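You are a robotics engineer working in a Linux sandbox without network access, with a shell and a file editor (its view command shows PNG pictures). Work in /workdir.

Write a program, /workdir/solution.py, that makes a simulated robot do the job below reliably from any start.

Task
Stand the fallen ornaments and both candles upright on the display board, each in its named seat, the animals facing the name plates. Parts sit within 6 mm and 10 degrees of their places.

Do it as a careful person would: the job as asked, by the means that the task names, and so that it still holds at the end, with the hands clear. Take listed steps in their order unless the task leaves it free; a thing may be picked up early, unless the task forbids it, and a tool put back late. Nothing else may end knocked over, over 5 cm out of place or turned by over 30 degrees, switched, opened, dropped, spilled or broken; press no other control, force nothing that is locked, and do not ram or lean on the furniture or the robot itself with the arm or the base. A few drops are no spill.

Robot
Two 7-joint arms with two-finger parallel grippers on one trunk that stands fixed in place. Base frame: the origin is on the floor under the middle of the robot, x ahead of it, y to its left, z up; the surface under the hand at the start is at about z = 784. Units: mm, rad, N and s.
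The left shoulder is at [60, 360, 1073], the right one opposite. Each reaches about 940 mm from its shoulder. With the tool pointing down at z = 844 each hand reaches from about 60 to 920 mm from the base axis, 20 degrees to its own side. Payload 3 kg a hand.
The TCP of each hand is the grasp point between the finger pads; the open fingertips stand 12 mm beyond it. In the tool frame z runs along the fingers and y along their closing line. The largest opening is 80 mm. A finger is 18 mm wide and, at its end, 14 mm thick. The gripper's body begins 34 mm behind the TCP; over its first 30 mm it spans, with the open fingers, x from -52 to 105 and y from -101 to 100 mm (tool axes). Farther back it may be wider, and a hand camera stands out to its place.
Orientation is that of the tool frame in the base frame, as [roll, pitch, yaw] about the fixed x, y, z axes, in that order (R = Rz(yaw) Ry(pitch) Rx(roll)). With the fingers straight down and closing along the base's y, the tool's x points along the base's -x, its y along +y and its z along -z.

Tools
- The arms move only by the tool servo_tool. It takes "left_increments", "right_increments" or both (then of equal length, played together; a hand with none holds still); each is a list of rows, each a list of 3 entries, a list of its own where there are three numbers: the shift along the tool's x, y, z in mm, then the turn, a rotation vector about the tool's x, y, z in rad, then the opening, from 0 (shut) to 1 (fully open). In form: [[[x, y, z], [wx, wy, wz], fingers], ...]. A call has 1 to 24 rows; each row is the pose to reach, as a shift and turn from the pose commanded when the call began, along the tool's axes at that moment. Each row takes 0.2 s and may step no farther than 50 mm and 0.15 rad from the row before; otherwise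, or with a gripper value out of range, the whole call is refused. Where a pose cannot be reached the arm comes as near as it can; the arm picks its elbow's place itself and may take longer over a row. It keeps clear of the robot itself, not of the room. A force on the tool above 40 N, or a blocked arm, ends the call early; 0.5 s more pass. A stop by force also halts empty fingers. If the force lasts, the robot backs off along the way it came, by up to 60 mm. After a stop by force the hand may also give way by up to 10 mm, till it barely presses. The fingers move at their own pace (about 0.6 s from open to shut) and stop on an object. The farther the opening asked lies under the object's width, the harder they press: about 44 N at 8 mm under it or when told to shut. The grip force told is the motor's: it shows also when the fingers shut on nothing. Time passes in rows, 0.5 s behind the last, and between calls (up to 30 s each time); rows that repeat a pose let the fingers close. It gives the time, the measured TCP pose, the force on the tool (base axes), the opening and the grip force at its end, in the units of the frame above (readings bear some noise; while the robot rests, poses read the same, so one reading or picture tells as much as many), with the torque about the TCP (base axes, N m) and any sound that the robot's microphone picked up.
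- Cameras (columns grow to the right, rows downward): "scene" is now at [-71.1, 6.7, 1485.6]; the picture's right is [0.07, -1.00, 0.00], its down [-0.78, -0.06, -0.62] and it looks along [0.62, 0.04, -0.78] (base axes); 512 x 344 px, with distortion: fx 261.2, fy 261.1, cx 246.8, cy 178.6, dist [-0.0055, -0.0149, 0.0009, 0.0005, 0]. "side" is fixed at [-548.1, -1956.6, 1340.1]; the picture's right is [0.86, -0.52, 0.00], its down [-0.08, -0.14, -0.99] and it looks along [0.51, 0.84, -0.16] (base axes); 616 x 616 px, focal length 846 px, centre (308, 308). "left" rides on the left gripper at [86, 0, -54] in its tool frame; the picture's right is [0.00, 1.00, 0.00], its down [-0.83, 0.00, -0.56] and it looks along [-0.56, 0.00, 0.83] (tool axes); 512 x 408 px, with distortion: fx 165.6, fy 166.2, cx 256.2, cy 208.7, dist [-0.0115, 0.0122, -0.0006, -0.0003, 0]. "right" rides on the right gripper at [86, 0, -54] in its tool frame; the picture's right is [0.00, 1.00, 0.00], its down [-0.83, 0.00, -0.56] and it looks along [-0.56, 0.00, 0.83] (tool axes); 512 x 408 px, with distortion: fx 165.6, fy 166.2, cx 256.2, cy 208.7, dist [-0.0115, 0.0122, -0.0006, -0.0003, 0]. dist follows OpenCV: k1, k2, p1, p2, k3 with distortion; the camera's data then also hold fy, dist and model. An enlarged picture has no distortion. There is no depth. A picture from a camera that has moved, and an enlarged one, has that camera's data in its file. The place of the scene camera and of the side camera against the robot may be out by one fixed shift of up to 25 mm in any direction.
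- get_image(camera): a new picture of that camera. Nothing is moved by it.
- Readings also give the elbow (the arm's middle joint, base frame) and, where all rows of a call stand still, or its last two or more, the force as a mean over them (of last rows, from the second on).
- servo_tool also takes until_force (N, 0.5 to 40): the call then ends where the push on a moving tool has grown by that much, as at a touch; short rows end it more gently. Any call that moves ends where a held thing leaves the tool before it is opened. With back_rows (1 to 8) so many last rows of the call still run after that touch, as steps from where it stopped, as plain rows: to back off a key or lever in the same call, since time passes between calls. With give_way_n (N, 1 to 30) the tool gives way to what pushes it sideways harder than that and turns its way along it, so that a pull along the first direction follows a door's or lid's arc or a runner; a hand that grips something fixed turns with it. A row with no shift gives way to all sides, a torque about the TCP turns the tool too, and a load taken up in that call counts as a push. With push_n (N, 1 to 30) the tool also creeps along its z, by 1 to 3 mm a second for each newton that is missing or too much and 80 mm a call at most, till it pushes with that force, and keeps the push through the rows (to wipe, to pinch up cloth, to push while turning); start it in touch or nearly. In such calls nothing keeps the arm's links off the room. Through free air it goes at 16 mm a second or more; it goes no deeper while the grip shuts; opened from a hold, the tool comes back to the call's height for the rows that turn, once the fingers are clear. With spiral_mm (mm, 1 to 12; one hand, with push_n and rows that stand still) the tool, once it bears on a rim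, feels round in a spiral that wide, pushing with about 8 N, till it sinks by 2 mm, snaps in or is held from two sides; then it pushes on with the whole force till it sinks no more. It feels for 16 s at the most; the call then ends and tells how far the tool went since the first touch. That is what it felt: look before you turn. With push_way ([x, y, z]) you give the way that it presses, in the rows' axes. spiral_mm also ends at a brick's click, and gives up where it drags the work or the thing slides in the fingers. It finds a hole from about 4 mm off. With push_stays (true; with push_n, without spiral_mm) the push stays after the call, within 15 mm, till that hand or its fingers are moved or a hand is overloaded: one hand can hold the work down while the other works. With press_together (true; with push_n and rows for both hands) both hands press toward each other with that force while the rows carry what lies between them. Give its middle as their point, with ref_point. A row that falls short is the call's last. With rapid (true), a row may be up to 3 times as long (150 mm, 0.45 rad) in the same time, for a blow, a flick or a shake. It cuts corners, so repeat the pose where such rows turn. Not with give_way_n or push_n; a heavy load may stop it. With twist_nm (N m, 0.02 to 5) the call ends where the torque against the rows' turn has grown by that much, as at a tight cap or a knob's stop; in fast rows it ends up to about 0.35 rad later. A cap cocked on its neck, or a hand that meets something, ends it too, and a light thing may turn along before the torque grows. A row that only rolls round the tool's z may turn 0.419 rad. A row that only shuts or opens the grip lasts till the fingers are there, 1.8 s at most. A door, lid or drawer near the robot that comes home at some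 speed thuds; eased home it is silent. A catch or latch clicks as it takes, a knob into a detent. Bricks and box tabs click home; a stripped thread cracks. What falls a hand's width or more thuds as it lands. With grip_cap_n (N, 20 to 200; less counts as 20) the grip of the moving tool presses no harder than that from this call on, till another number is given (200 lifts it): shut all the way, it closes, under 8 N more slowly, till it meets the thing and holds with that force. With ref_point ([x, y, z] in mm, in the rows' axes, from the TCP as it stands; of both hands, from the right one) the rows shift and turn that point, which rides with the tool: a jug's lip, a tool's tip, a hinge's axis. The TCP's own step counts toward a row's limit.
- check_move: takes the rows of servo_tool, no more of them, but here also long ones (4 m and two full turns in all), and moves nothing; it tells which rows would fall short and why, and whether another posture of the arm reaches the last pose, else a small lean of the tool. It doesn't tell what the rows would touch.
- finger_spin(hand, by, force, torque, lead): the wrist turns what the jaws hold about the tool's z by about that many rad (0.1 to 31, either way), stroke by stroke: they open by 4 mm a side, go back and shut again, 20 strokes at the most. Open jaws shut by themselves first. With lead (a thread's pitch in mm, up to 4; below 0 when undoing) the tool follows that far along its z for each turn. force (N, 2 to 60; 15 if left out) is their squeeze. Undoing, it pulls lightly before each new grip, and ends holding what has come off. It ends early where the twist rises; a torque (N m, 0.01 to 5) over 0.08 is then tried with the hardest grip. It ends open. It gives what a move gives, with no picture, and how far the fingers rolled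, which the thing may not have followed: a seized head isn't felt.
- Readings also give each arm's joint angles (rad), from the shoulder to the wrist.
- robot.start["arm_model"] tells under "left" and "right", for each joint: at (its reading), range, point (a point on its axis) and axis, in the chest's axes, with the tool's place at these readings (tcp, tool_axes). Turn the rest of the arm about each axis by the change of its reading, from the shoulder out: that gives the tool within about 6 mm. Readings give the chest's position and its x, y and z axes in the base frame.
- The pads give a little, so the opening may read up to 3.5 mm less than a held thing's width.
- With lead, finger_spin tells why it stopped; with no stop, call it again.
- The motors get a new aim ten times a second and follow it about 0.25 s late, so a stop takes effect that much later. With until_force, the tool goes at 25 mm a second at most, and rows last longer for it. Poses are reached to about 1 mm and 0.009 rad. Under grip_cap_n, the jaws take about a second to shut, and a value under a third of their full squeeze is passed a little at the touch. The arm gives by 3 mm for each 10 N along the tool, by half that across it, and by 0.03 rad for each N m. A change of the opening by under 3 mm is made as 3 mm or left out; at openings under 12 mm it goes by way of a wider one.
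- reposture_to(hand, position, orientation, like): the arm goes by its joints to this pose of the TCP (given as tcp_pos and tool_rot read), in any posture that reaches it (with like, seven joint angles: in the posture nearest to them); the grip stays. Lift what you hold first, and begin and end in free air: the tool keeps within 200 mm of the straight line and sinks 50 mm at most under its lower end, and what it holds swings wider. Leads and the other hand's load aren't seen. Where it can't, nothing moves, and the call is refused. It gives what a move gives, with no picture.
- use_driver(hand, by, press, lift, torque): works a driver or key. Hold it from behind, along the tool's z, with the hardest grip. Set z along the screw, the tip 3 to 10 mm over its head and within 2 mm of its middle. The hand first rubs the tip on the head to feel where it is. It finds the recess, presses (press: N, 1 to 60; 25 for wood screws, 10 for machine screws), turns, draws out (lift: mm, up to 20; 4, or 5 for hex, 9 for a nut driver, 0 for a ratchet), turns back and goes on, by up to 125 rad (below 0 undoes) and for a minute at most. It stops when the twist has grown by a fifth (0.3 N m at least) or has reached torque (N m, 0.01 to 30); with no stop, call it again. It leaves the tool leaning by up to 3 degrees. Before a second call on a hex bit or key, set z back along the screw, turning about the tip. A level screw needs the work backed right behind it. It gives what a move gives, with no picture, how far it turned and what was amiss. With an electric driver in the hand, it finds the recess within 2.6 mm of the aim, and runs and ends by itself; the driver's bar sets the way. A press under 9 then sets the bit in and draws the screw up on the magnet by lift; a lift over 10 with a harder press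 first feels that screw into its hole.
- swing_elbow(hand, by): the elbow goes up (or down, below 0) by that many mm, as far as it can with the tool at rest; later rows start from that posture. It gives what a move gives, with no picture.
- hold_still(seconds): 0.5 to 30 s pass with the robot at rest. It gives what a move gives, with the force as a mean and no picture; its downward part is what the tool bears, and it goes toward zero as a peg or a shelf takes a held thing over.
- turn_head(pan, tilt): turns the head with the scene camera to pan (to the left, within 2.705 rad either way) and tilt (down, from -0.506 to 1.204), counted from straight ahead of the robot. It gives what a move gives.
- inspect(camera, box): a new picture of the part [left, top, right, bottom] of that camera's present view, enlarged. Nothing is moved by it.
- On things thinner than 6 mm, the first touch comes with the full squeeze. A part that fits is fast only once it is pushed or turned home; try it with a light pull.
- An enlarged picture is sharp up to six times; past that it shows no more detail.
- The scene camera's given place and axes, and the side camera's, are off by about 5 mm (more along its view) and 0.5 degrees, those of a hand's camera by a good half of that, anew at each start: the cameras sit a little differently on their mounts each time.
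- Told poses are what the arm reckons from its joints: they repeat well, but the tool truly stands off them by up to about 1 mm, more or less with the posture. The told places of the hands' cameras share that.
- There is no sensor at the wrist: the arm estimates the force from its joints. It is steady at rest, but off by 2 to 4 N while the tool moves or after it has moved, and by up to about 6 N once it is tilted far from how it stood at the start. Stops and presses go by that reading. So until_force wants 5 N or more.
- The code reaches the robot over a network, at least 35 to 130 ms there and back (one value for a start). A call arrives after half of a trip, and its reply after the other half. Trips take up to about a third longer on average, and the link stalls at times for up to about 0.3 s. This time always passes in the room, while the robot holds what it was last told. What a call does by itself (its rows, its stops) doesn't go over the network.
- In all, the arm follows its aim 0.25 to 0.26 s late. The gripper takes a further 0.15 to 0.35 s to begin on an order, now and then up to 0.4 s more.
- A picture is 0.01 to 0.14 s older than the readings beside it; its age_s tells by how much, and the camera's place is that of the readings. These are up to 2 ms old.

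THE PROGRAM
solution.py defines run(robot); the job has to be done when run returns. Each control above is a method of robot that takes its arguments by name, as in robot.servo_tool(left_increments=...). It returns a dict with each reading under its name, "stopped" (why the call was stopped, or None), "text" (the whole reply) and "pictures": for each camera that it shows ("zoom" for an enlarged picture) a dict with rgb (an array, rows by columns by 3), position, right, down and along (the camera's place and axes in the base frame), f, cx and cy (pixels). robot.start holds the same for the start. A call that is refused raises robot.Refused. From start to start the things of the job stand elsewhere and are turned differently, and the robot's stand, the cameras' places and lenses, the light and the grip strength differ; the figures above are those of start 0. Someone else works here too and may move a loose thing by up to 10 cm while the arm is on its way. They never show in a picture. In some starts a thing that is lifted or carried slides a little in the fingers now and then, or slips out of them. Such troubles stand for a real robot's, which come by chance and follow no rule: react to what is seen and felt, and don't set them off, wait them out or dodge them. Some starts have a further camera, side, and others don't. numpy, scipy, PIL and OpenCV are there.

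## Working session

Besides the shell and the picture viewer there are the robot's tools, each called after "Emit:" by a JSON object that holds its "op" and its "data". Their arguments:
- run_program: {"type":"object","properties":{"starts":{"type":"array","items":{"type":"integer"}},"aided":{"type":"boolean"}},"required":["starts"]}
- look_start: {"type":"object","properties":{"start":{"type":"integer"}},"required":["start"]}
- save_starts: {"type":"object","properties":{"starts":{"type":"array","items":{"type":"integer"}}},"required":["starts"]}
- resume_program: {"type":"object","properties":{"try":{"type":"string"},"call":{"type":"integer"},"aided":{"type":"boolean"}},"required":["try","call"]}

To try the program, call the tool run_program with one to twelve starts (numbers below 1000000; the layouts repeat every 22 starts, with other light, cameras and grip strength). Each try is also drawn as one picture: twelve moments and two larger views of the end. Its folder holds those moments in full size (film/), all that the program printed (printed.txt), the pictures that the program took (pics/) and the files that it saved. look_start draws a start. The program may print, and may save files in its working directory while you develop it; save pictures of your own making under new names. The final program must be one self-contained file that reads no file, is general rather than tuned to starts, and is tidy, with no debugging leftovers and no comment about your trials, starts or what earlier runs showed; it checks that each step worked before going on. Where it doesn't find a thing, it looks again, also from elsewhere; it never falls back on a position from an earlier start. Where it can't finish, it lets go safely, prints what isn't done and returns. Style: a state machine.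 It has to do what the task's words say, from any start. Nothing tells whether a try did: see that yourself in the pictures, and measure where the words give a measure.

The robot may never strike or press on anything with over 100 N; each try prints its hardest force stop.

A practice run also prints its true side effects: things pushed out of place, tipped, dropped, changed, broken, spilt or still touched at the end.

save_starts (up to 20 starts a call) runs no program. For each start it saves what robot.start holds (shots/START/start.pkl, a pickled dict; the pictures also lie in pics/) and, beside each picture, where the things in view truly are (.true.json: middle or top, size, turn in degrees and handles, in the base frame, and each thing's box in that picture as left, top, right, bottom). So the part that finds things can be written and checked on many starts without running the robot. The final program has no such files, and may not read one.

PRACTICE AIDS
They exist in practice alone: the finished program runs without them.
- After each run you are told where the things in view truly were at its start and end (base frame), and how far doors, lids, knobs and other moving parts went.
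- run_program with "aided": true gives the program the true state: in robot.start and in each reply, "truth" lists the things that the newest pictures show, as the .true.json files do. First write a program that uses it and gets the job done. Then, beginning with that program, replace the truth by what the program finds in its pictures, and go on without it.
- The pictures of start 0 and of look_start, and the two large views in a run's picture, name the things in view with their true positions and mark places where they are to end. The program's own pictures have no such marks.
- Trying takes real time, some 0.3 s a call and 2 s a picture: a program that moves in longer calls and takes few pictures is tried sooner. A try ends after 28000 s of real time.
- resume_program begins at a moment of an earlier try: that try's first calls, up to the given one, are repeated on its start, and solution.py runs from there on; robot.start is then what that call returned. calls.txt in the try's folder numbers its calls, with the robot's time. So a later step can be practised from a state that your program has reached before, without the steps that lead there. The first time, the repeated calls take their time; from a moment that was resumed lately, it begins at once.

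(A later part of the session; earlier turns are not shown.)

View /workdir/viz/m.png

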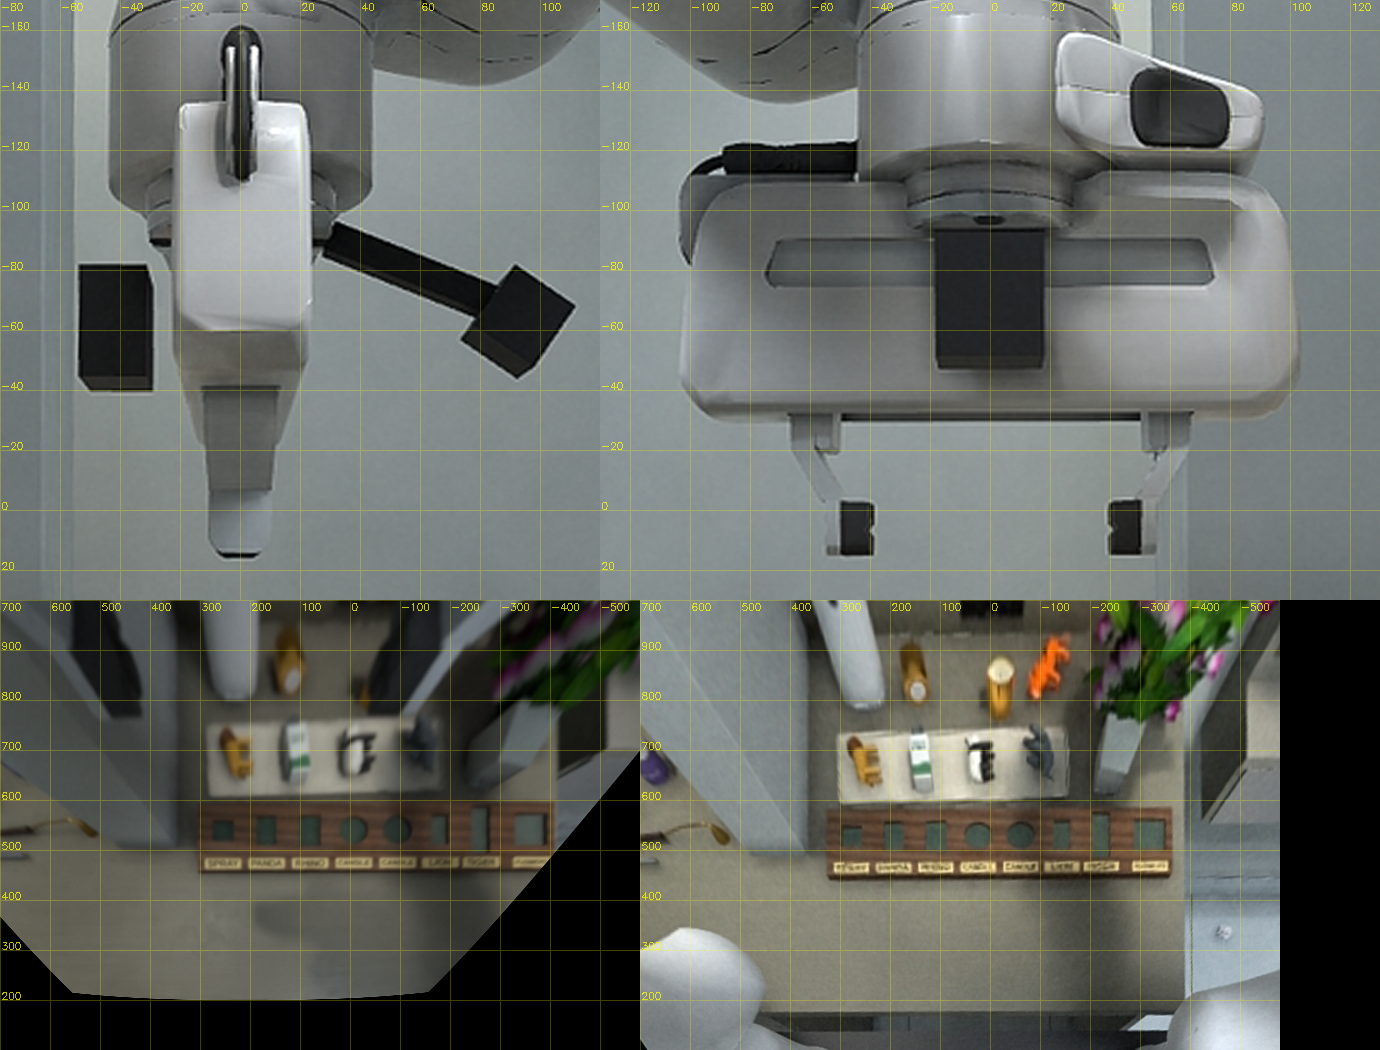

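```bash
cd /workdir; python3 tools/grid.py runs/006_start0 4 400 "[0,4,5,9,15,16,17,18,19,20,21,22,23,24,25,12]"
```

```text
Traceback (most recent call last):
  File "/workdir/tools/grid.py", line 14, in <module>
    grid([sh[i]['rgb'][:,:,::-1] for i in idx],int(sys.argv[2]),'viz/m.png',int(sys.argv[3]),[f"{i} {sh[i].get('tag','')}" for i in idx])
          ~~^^^
IndexError: list index out of range
```

View /workdir/viz/m.png

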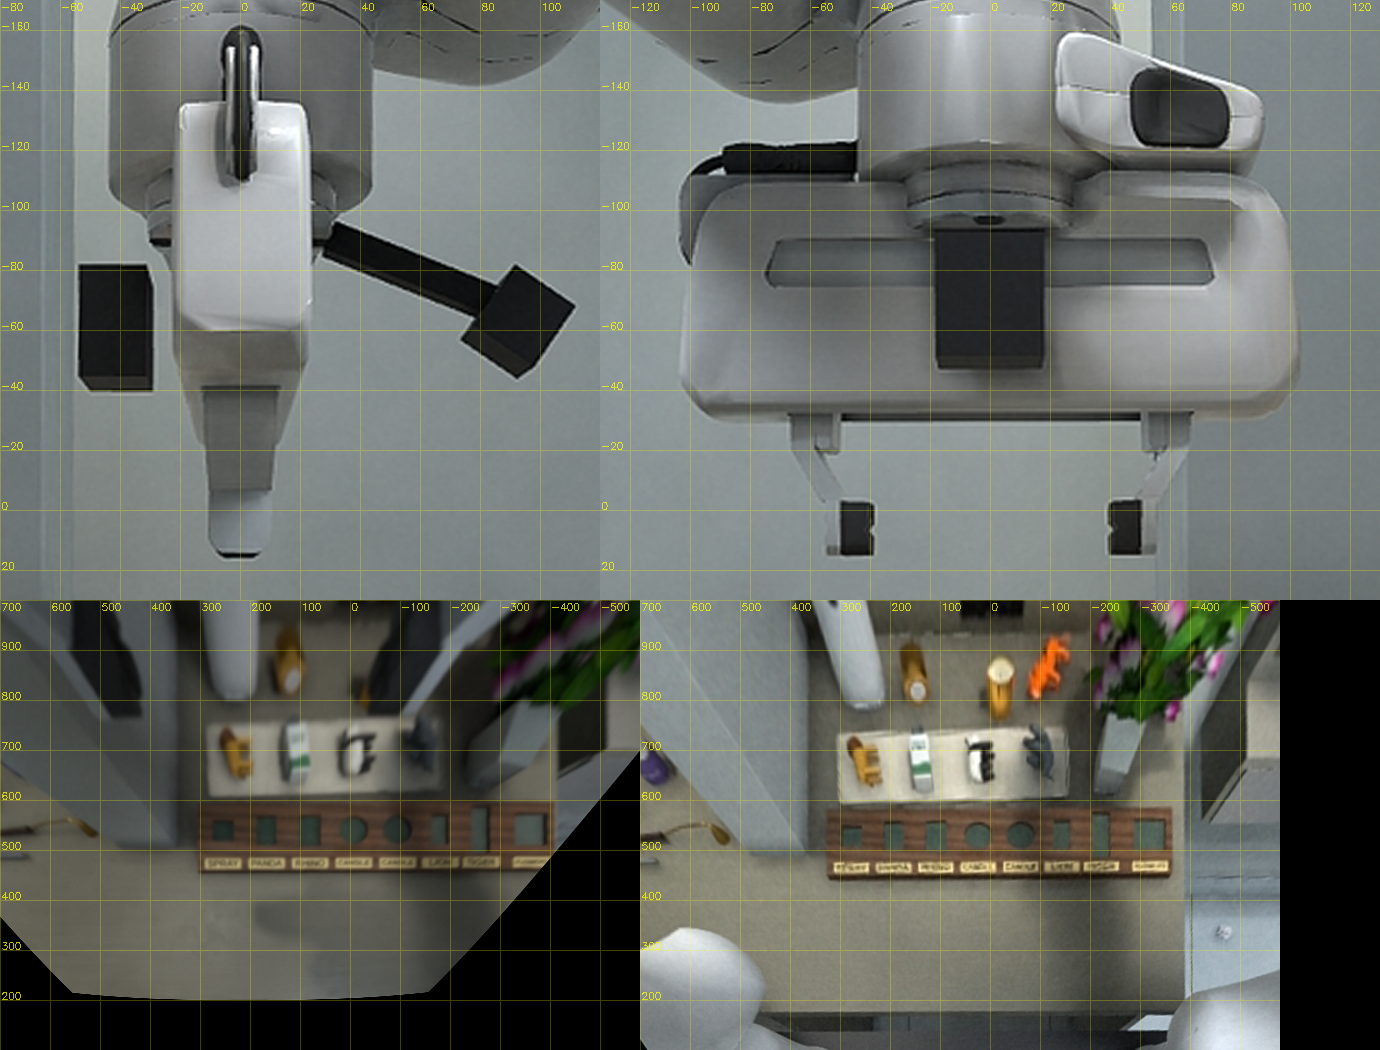

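```bash
cd /workdir; python3 -c "
import pickle
sh=pickle.load(open('runs/006_start0/shots.pkl','rb'));print([(i,s['cam'],s['tag']) for i,s in enumerate(sh)])"; grep -E "no ik|refused" runs/006_start0/printed.txt; python3 tools/grid.py runs/006_start0 4 400 "[0,4,8,12]+list(range(len(sh)-11,len(sh)))" && echo ok
```

```text
[(0, 'right', 'board'), (1, 'right', 'board'), (2, 'right', 'board'), (3, 'right', 'board'), (4, 'right', 'board'), (5, 'left', 'board'), (6, 'left', 'board'), (7, 'left', 'board'), (8, 'left', 'board'), (9, 'left', 'board'), (10, 'scene', 'board'), (11, 'scene', 'board'), (12, 'scene', 'board'), (13, 'scene', 'board'), (14, 'left', 'toy lion'), (15, 'left', 'toy lion'), (16, 'left', 'toy lion'), (17, 'left', 'room spray bottle'), (18, 'left', 'room spray bottle'), (19, 'left', 'room spray bottle'), (20, 'right', 'toy panda'), (21, 'right', 'toy panda'), (22, 'right', 'toy rhino'), (23, 'right', 'toy rhino'), (24, 'right', 'toy rhino')]
refused right [ 385.85469123 -135.          902.74157879] it found no way there; nothing moved
no ik left [510.         113.70704827 997.14071484]
no ik right [753.31646517   1.         938.88663806]
ok
```

View /workdir/viz/m.png

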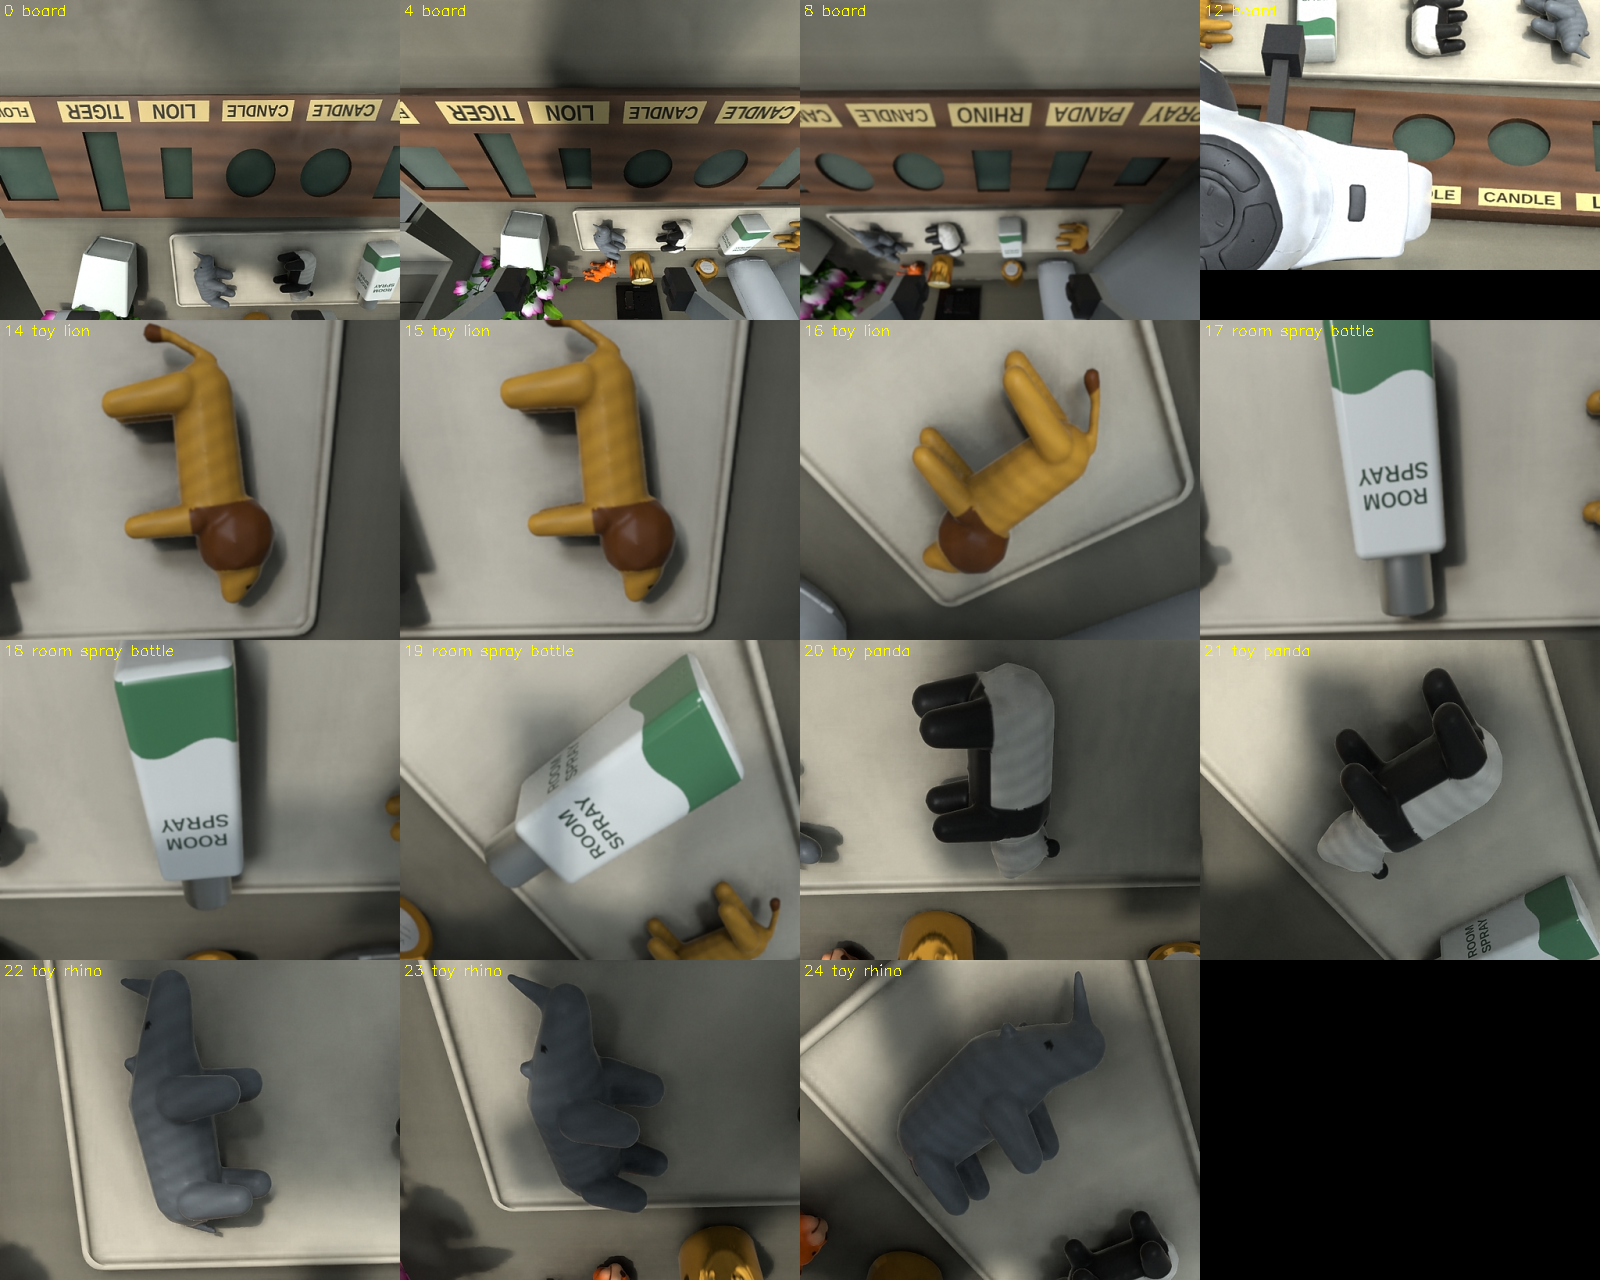

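```bash
cd /workdir; cat > /tmp/a.py <<'E'
import sys,json; sys.path.insert(0,'tools')
from cam import *
sh=pickle.load(open('runs/006_start0/shots.pkl','rb'))
by=-35
out=[]
for i in (0,5):
    a=rect(sh[i],[518+75,by+350,801],[0,-1,0],[-1,0,0],1540,330,1/2.2); out.append(ruler(a,350,75,1/2.2,20,-1,-1))
st=[]
for s in range(22):
    d=pickle.load(open(f'shots/{s}/start.pkl','rb'))
    y=[t for t in json.load(open(f'shots/{s}/pics/000_scene.true.json'))['things'] if t['name']=='display board'][0]['centre'][1]
    st.append(rect(d['pictures']['scene'],[518+80,y+385,801],[0,-1,0],[-1,0,0],385,80,2))
st+= [st[0]*0]*2
out.append(np.vstack([np.hstack(st[k:k+4]) for k in range(0,24,4)]))
cv2.imwrite('viz/m.png',np.vstack(out))
E
python3 /tmp/a.py && echo ok
```

```text
ok
```

View /workdir/viz/m.png

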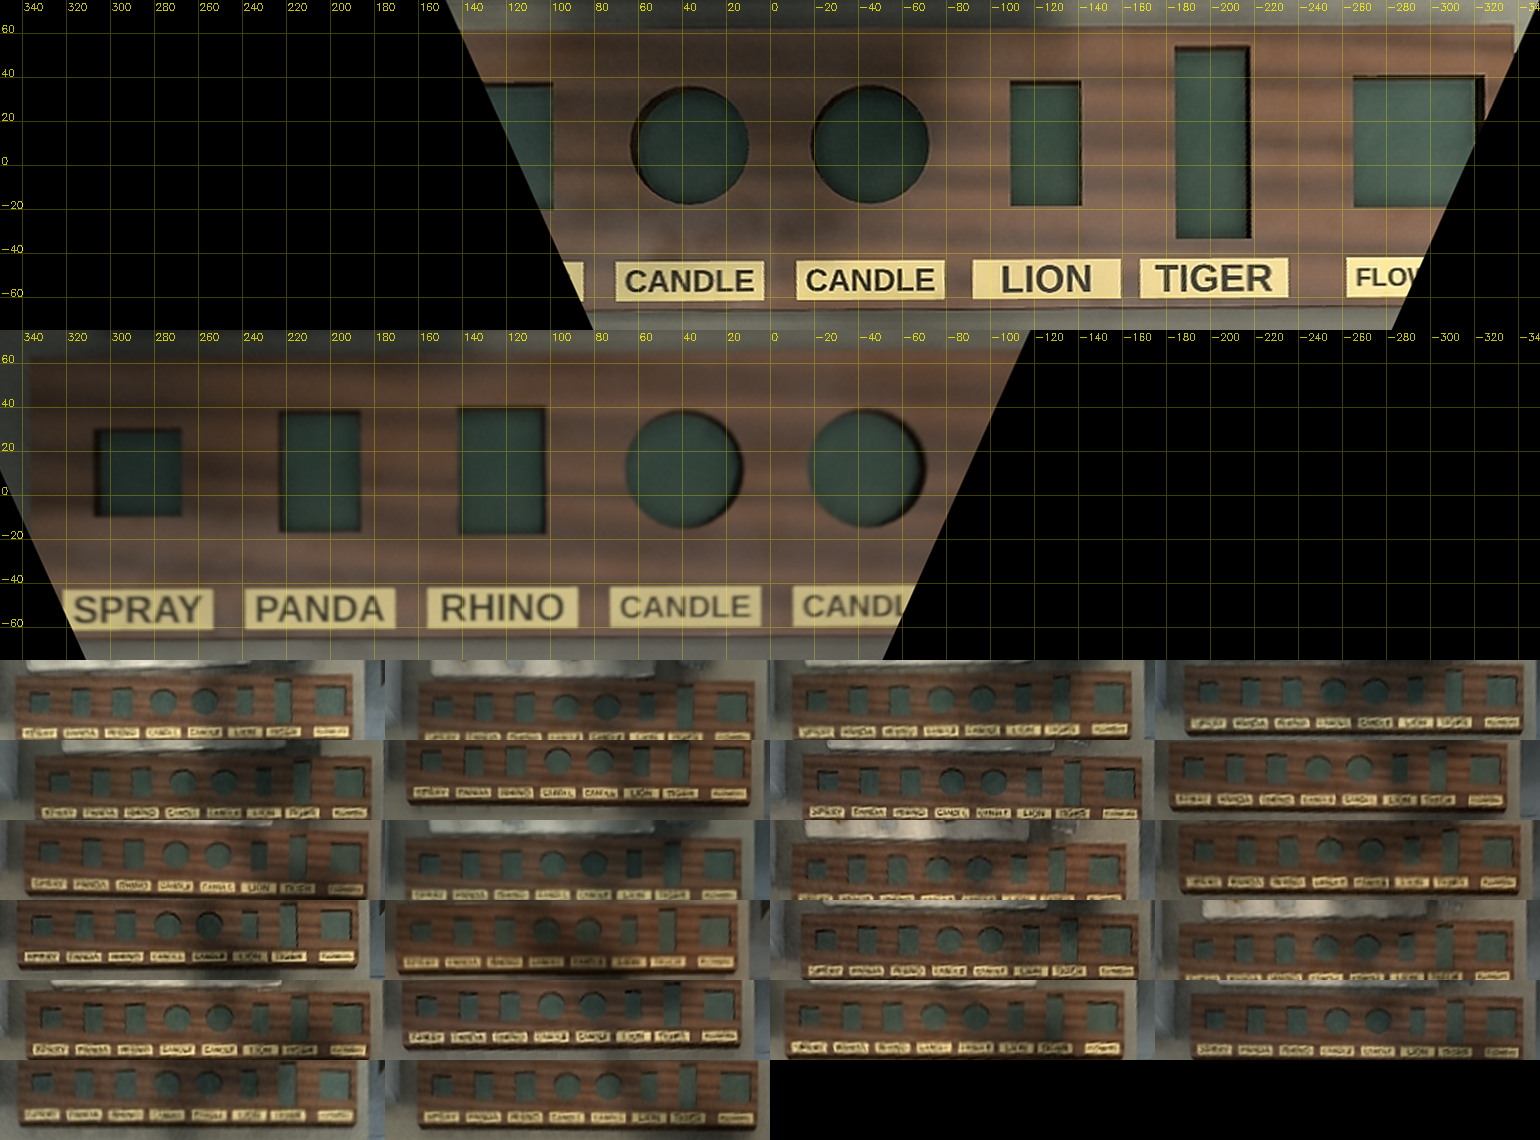

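```bash
cd /workdir; cat > tools/ba.py <<'E'
import sys,json; sys.path.insert(0,'tools')
from cam import *
from scipy.optimize import least_squares
from scipy import ndimage as ndi
sh=[s for s in pickle.load(open(sys.argv[1]+'/shots.pkl','rb')) if s['tag']=='board' and s['cam']!='scene']
by=-35
S0=np.array([[10,287,40,40],[10,205,56,37],[10,122,58,40],[10,38,54,54],[10,-45,54,54],[10,-125,57,32],[10,-201,87,34],[10,-295,60,60]],float)
def edges(S,pl,depth):
    P=[];N=[];K=[]
    for i,(x,y,a,b) in enumerate(S):
        t=np.linspace(-.35,.35,6)
        for (cx,cy,w,h,k) in ((pl[0],y,pl[1],pl[2],0),(x,y,a,b,1),(x,y,a,b,2)):
            z=-depth if k==2 else 0
            if k and i in(3,4):
                an=np.arange(24)*np.pi/12; n=np.c_[np.cos(an),np.sin(an),0*an]; P+=list(n*a/2+[cx,cy,z]);N+=list(n);K+=[k]*24
            else:
                for s in(-1,1):
                    P+=[[cx+s*w/2,cy+u*h,z] for u in t];N+=[[s,0,0]]*6
                    P+=[[cx+u*w,cy+s*h/2,z] for u in t];N+=[[0,s,0]]*6;K+=[k]*12
    return np.array(P,float),np.array(N,float),np.array(K)
def unpack(x):
    cal={'left':x[:6],'right':x[6:12]}; B=pose(rot(x[15:18]/300),np.array([518,by,801])+x[12:15]); S=S0+x[18:50].reshape(8,4); pl=np.array([-52,18,68])+x[50:53]
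    per=x[54:].reshape(-1,6)
    return cal,B,S,pl,8+x[53],per
def pj(p,C,P):
    c=apply(inv(C),P); return np.c_[p['cx']+p['f']*c[:,0]/c[:,2],p['cy']+p['f']*c[:,1]/c[:,2]],c[:,2]
def cam(p,cal,e): c=cal[p['cam']]+e; return camT(p)@pose(rot(c[3:]/300),c[:3])
x=np.zeros(54+6*len(sh))
for rng in (7,4,2,1.5,1.5):
    cal,B,S,pl,dp,per=unpack(x); P,N,K=edges(S,pl,dp); obs=[]
    for p,e in zip(sh,per):
        C=cam(p,cal,e); W=apply(B,P); Nw=N@B[:3,:3].T; uv,z=pj(p,C,W); u2,_=pj(p,C,W+np.cross([0,0,1],Nw)); u3,_=pj(p,C,W+Nw)
        t=u2-uv; n=np.c_[t[:,1],-t[:,0]]/np.linalg.norm(t,axis=1)[:,None]; n*=np.sign(((u3-uv)*n).sum(1))[:,None]
        im=cv2.GaussianBlur(p['rgb'].astype(np.float32),(0,0),0.8)+4
        lum=im[...,1]/100; red=np.log(im[...,0]/im[...,1])*2
        view=unit(np.ones(3)); v=C[:3,3]-W; slope=(v*Nw).sum(1)/v[:,2]
        s=np.linspace(-rng,rng,41); sc=((u3-uv)*n).sum(1); q=uv[:,None]+n[:,None]*(s[None,:,None]*sc[:,None,None])-.5
        g=lambda f:np.gradient(ndi.map_coordinates(f,[q[...,1],q[...,0]],order=1,mode='nearest'),s,axis=1)
        G=np.where((K==0)[:,None],-g(lum),np.where(((K==1)&(slope<-.15))[:,None],g(np.log(lum)),g(red)))
        j=G[:,1:-1].argmax(1)+1; r=np.arange(len(P)); a,b_,c=G[r,j-1],G[r,j],G[r,j+1]
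        off=s[j]+np.clip(.5*(a-c)/(a-2*b_+c-1e-9),-1,1)*(s[1]-s[0])
        ok=(q.min((1,2))>1)&(q[...,0].max(1)<510)&(q[...,1].max(1)<p['rgb'].shape[0]-2)&(b_>0.1)&(j>1)&(j<39)&((K==0)|((K==1)&((slope>0.05)|((slope<-.3)&(rng<3))))|((K==2)&(slope<-.4)&(rng<5)))
        obs.append((ok,(uv+n*(off*sc)[:,None])[ok],n[ok],z[ok]/p['f']))
    def res(x,pr=True):
        cal,B,S,pl,dp,per=unpack(x); P,N,K=edges(S,pl,dp); W=apply(B,P); out=[]
        for p,e,(ok,t,n,k) in zip(sh,per,obs): out.append(((pj(p,cam(p,cal,e),W[ok])[0]-t)*n).sum(1)*k)
        if not pr: return out
        return np.concatenate(out+[x[:12]*.03,x[12:18]*[1,1,1,1,1,1],x[18:54]*.05,x[54:]*.5])
    x=least_squares(res,x,loss='soft_l1',f_scale=.3).x
    print(rng,[ (len(r),round(float(np.median(abs(r))),2)) for r in res(x,False)])
np.set_printoptions(precision=2,suppress=True,linewidth=150)
cal,B,S,pl,dp,per=unpack(x);print(cal,x[12:18]);print(S);print(pl,dp);print(per)
E
python3 tools/ba.py runs/006_start0
```

```text
7 [(159, 0.1), (147, 0.15), (123, 0.17), (155, 0.13), (155, 0.12), (155, 0.1), (136, 0.14), (153, 0.14), (146, 0.14), (165, 0.15)]
4 [(196, 0.16), (160, 0.15), (138, 0.17), (171, 0.18), (172, 0.16), (191, 0.15), (149, 0.2), (176, 0.2), (164, 0.14), (196, 0.19)]
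2 [(252, 0.18), (194, 0.21), (162, 0.2), (191, 0.15), (264, 0.2), (244, 0.18), (181, 0.23), (205, 0.2), (254, 0.18), (265, 0.2)]
1.5 [(256, 0.19), (194, 0.23), (160, 0.25), (192, 0.19), (271, 0.2), (245, 0.21), (180, 0.24), (204, 0.19), (253, 0.2), (265, 0.23)]
1.5 [(256, 0.2), (195, 0.21), (159, 0.23), (192, 0.18), (268, 0.21), (245, 0.19), (180, 0.24), (204, 0.19), (253, 0.21), (265, 0.23)]
{'left': array([ 1.59, -0.22, -0.77, -0.39, -0.19,  1.81]), 'right': array([ 2.05,  2.16, -3.94, -0.18, -0.73,  1.35])} [0.03 0.02 0.03 0.36 0.97 0.01]
[[  11.32  289.74   39.32   39.23]
 [  11.47  206.95   54.85   36.87]
 [  11.2   123.84   58.14   40.13]
 [  11.32   40.54   53.37   54.  ]
 [  11.29  -42.72   53.36   54.  ]
 [  11.61 -124.22   57.42   31.99]
 [  11.43 -201.68   88.46   34.25]
 [  11.45 -297.27   60.51   60.52]]
[-51.5   18.34  68.51] 3.3312674482382505
[[ 0.24  0.26 -0.03  0.18 -0.56 -0.04]
 [-0.44 -0.2   0.39 -0.11  0.38 -0.13]
 [ 0.03  0.06  0.02  0.19  0.4   0.5 ]
 [ 0.13  0.2  -0.2   0.14 -0.32 -0.39]
 [-0.03 -0.33 -0.15 -0.5   0.03  0.12]
 [ 0.26  0.02 -0.11  0.19 -0.37 -0.23]
 [-0.24 -0.12  0.47 -0.21  0.16  0.2 ]
 [ 0.16 -0.1  -0.04 -0.17  0.22  0.11]
 [-0.13  0.04  0.04 -0.29 -0.26 -0.41]
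 [-0.03  0.16 -0.3   0.67  0.2   0.28]]
```

```bash
cd /workdir; sed -i "s/^    print('goto',h/    log('goto',h/" dev/kin.py; cat >> dev/base.py <<'E'
np.set_printoptions(precision=2,suppress=True,linewidth=200)
def log(*a): print(*a,file=open('log.txt','a'))
E
cat > dev/e3.py <<'E'
def run(robot):
    b=Bot(robot); t=time.time()
    by=-35
    th={t['name']:t['centre'] for t in robot.start['truth']}
    pot=[690,-300,830]
    for p,yaw,lean in (([760,-150,1080],0,-10),([700,-100,1080],30,20),([700,-300,1100],-40,20),([620,-30,1000],-30,45),([600,-450,1000],50,45),([500,-300,950],0,50),([760,-300,1100],0,-20),([620,-120,930],-70,30)):
        if goto(b,'right',tool(p,yaw,lean)):
            b.shot('right',th['toy tiger'],80,'tiger'); b.shot('right',pot,90,'pot'); b.shot('right',[780,-330,870],220,'flowers')
            if yaw in(30,-30): b.shot('right',[810,40,810],130,'candles')
    goto(b,'right',tool([530,-250,1000]))
    b.fingers('right',0)
    for x,y in ((529,by-297),(529,by-250),(400,by-250)):
        b.move('right',tool([x,y,830])); r=b.move('right',tool([x,y,790]),step=2,until_force=5); print('touch',r['right_tcp_pos'],r['right_contact_force']); b.move('right',tool([x,y,830]))
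    b.move('right',tool([500,-300,1050]))
    for x,y in ((760,-310),(790,-270)):
        b.move('right',tool([x,y,1030])); r=b.move('right',tool([x,y,900]),step=6,until_force=5); print('flower',r['right_tcp_pos'],r['right_contact_force'])
        p=b.shot('side',[780,-320,900],200,'touch'); print([t for t in p['truth'] if 'pot' in t['name']]); b.move('right',tool([x,y,1030]))
    b.save()
E
cat dev/base.py dev/kin.py dev/e3.py > solution.py
```

```text
(no output)
```

Emit:
{"op": "run_program", "data": {"starts": [0], "aided": true}}

```text
start 0: the program ran to its end; ended at 53 s after 42 calls; force stops 0; side effects: none; picture: runs/007_start0/film.png
truly, at the start (base frame, mm): room spray bottle middle [678.0, 117.0, 806.0], turned -84.0 degrees; toy panda middle [678.0, 1.0, 807.0], turned -1.0 degrees; toy rhino middle [680.0, -116.0, 809.0], turned -170.0 degrees; gold candle middle [834.0, 128.0, 809.0], turned -79.0 degrees; gold candle middle [795.0, -38.0, 815.0], turned -87.0 degrees; toy lion middle [674.0, 228.0, 803.0], turned 7.0 degrees; toy tiger middle [858.0, -136.0, 801.0], turned 158.0 degrees; artificial flower pot middle [763.0, -325.0, 877.0], turned -104.0 degrees; lighter trigger middle [472.0, 793.0, 794.0], slid to -0.0 (shut 0.0, open 7.0); gas lighter middle [475.0, 762.0, 794.0], turned -90.0 degrees; candle snuffer middle [537.0, 608.0, 802.0], turned -88.0 degrees; display board middle [518.0, -35.0, 792.0], turned -90.0 degrees; sponge middle [615.0, 760.0, 800.0]
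truly, at the end (base frame, mm): room spray bottle middle [678.0, 117.0, 806.0], turned -84.0 degrees; toy panda middle [678.0, 1.0, 807.0], turned -1.0 degrees; toy rhino middle [680.0, -116.0, 809.0], turned -170.0 degrees; gold candle middle [834.0, 128.0, 809.0], turned -79.0 degrees; gold candle middle [795.0, -38.0, 815.0], turned -87.0 degrees; toy lion middle [674.0, 228.0, 803.0], turned 7.0 degrees; toy tiger middle [858.0, -136.0, 801.0], turned 158.0 degrees; artificial flower pot middle [763.0, -325.0, 877.0], turned -104.0 degrees; socket switch middle [941.0, -47.0, 854.0], turned to -6.0 degrees (shut -6.0, open 6.0); lighter trigger middle [472.0, 793.0, 794.0], slid to -0.0 (shut 0.0, open 7.0); gas lighter middle [475.0, 762.0, 794.0], turned -90.0 degrees; candle snuffer middle [537.0, 608.0, 802.0], turned -88.0 degrees; flat tray middle [677.0, 56.0, 788.0], turned -89.0 degrees; display board middle [518.0, -35.0, 792.0], turned -90.0 degrees; sponge middle [615.0, 760.0, 800.0]
truly, parts that move: lighter trigger slides from 0 (shut) to 7 (open) mm: -0 at the start, -0 to -0 on the way, -0 at the end; socket switch turns from -6 (shut) to 6 (open) degrees: -6 at the start, -6 to -6 on the way, -6 at the end; air freshener lid turns from 0 (shut) to 92 (open) degrees: -0 at the start, -0 to -0 on the way, -0 at the end
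no ik right [ 500. -300.  950.]
no ik right [ 760. -300. 1100.]
no ik right [ 620. -120.  930.]
STOP right stopped in row 14 (right hand): the force on the tool changed by as much as was asked; the commanded pose now lies on the row's line, as far along as the tool got [529.1, -331.7, 806.7]
touch [529.1, -331.7, 806.7] [-1.0, 1.3, 1.3]
STOP right stopped in row 11 (right hand): the force on the tool changed by as much as was asked; the commanded pose now lies on the row's line, as far along as the tool got [529.2, -284.9, 812.8]
touch [529.2, -284.9, 812.8] [0.7, 0.1, 1.5]
STOP right stopped in row 20 (right hand): the force on the tool changed by as much as was asked; the commanded pose now lies on the row's line, as far along as the tool got [400.2, -284.5, 796.2]
touch [400.2, -284.5, 796.2] [1.3, 0.2, 1.6]
STOP right stopped in row 12 (right hand): the force on the tool changed by as much as was asked; the commanded pose now lies on the row's line, as far along as the tool got [760.5, -310.6, 968.4]
flower [760.5, -310.6, 968.4] [0.4, 1.1, 1.5]
[{'name': 'artificial flower pot', 'centre': [763.0, -325.0, 876.0], 'size': [278.0, 215.0, 326.0], 'yaw': -104.0, 'tilt': 84, 'foot_top_z': [752.0, 1001.0]}]
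STOP right stopped in row 11 (right hand): the force on the tool changed by as much as was asked; the commanded pose now lies on the row's line, as far along as the tool got [791.0, -269.7, 973.5]
flower [791.0, -269.7, 973.5] [0.2, 0.3, 2.6]
[{'name': 'artificial flower pot', 'centre': [763.0, -325.0, 876.0], 'size': [278.0, 215.0, 326.0], 'yaw': -104.0, 'tilt': 84, 'foot_top_z': [752.0, 1001.0]}]
```

```bash
cd /workdir; python3 tools/grid.py runs/007_start0 5 320 && echo ok
```

```text
ok
```

View /workdir/viz/m.png

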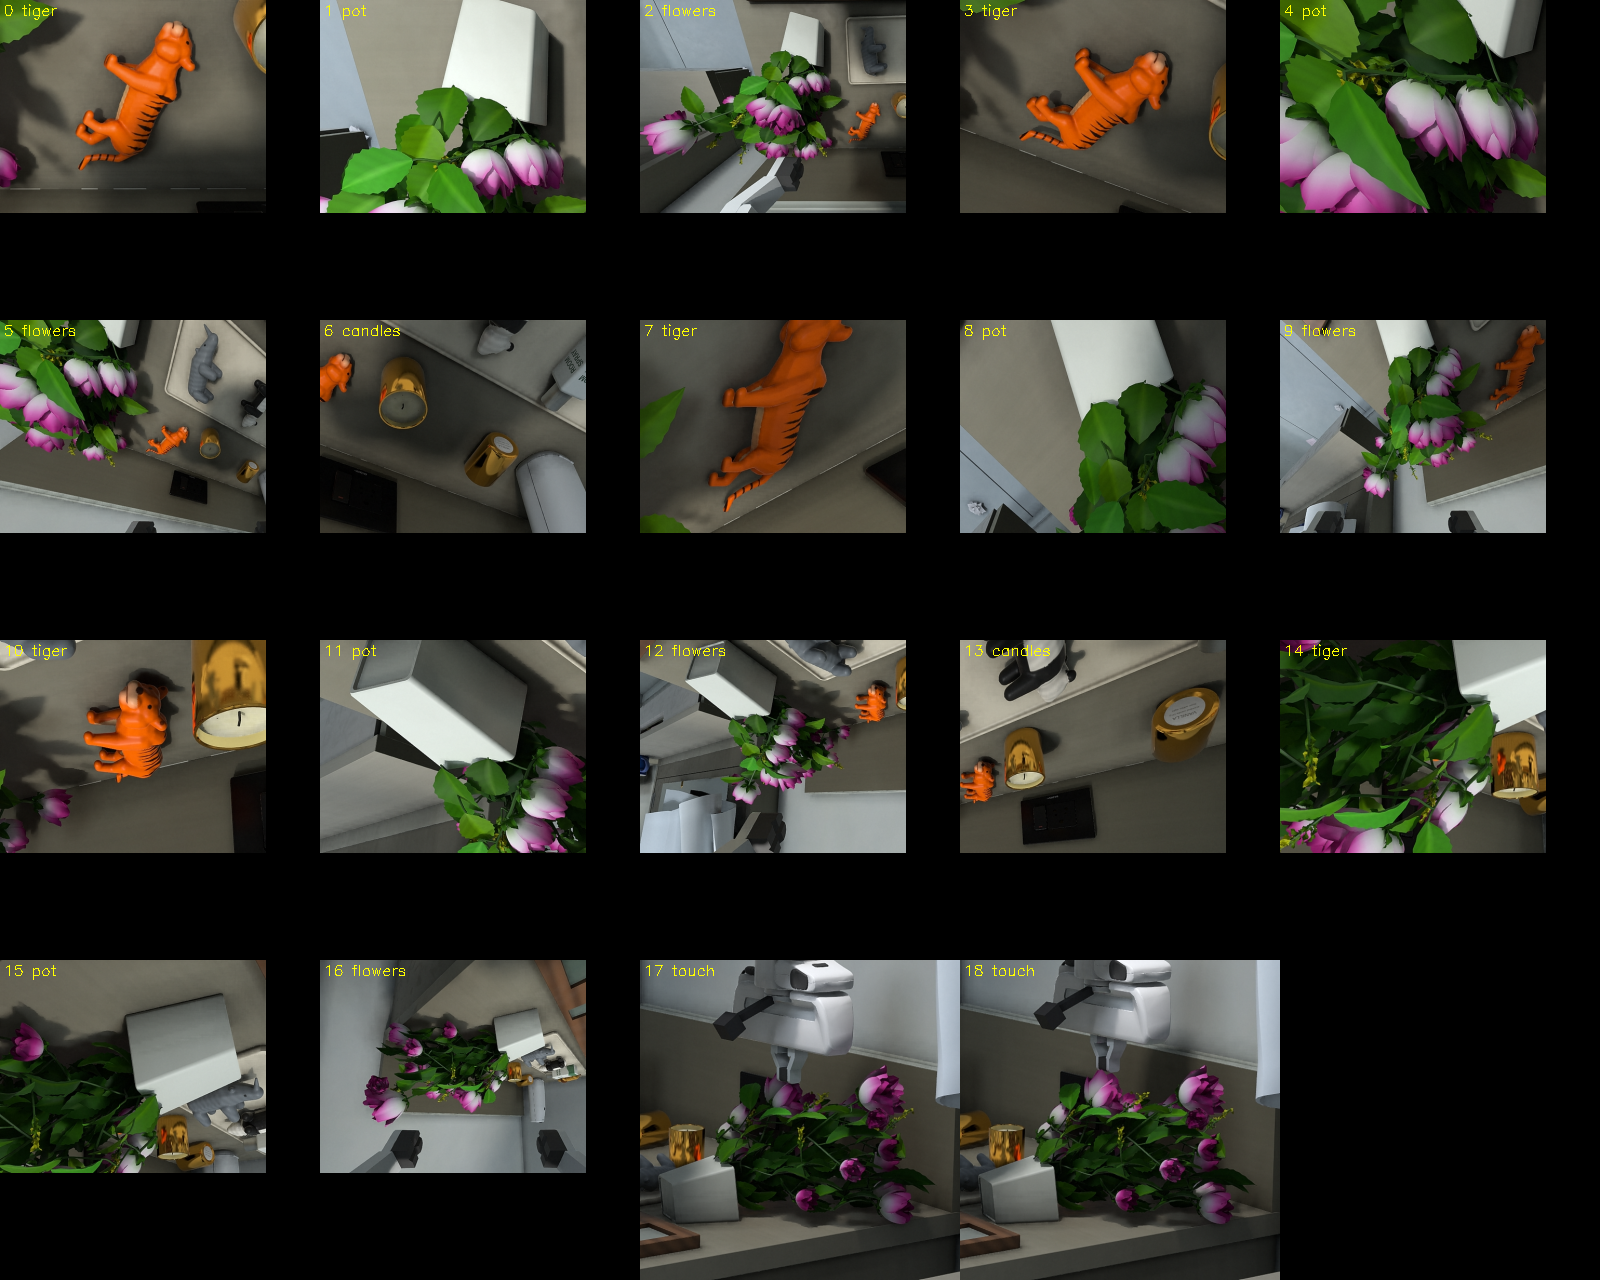

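```bash
cd /workdir; cat >> tools/cam.py <<'E'
CAL0={'left':np.array([1.59,-0.22,-0.77,-0.39,-0.19,1.81]),'right':np.array([2.05,2.16,-3.94,-0.18,-0.73,1.35])}
def load(run,cal=CAL0):
    sh=pickle.load(open(f'/workdir/runs/{run}/shots.pkl','rb'))
    for p in sh:
        if p['cam'] in cal:
            c=cal[p['cam']]; T=camT(p)@pose(rot(c[3:]/300),c[:3]); p.update(position=T[:3,3],right=T[:3,0],down=T[:3,1],along=T[:3,2])
    return sh
E
cat > /tmp/a.py <<'E'
import sys,json; sys.path.insert(0,'tools')
from cam import *
a=load('006_start0');b=load('007_start0')
out=[]
for p,c,yaw,roll,H in ((a[14],[674,228,803],7,-85,62),(a[20],[678,1,807],-1,-103,57),(a[22],[680,-116,809],-170,-119,55),(b[0],[858,-136,801],158,87,60)):
    R=rot([0,0,yaw*D])@rot([roll*D,0,0]); T=pose(R,np.array(c)-R[:,2]*H/2)
    print(apply(inv(T),p['position']))
    im=rect(p,apply(T,[-75,0,70]),R[:,0],-R[:,2],750,400,.2); im=cv2.convertScaleAbs(im,alpha=1.5)
    out.append(ruler(im,-75,70,.2,10,1,-1))
cv2.imwrite('viz/m.png',np.vstack([np.hstack(out[:2]),np.hstack(out[2:])]))
E
python3 /tmp/a.py && echo ok
```

```text
[  -0.6  -215.78   46.2 ]
[-116.8  -165.03   -9.59]
[  -0.57 -179.58  -73.39]
[155.98 356.21 -28.2 ]
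ok
```

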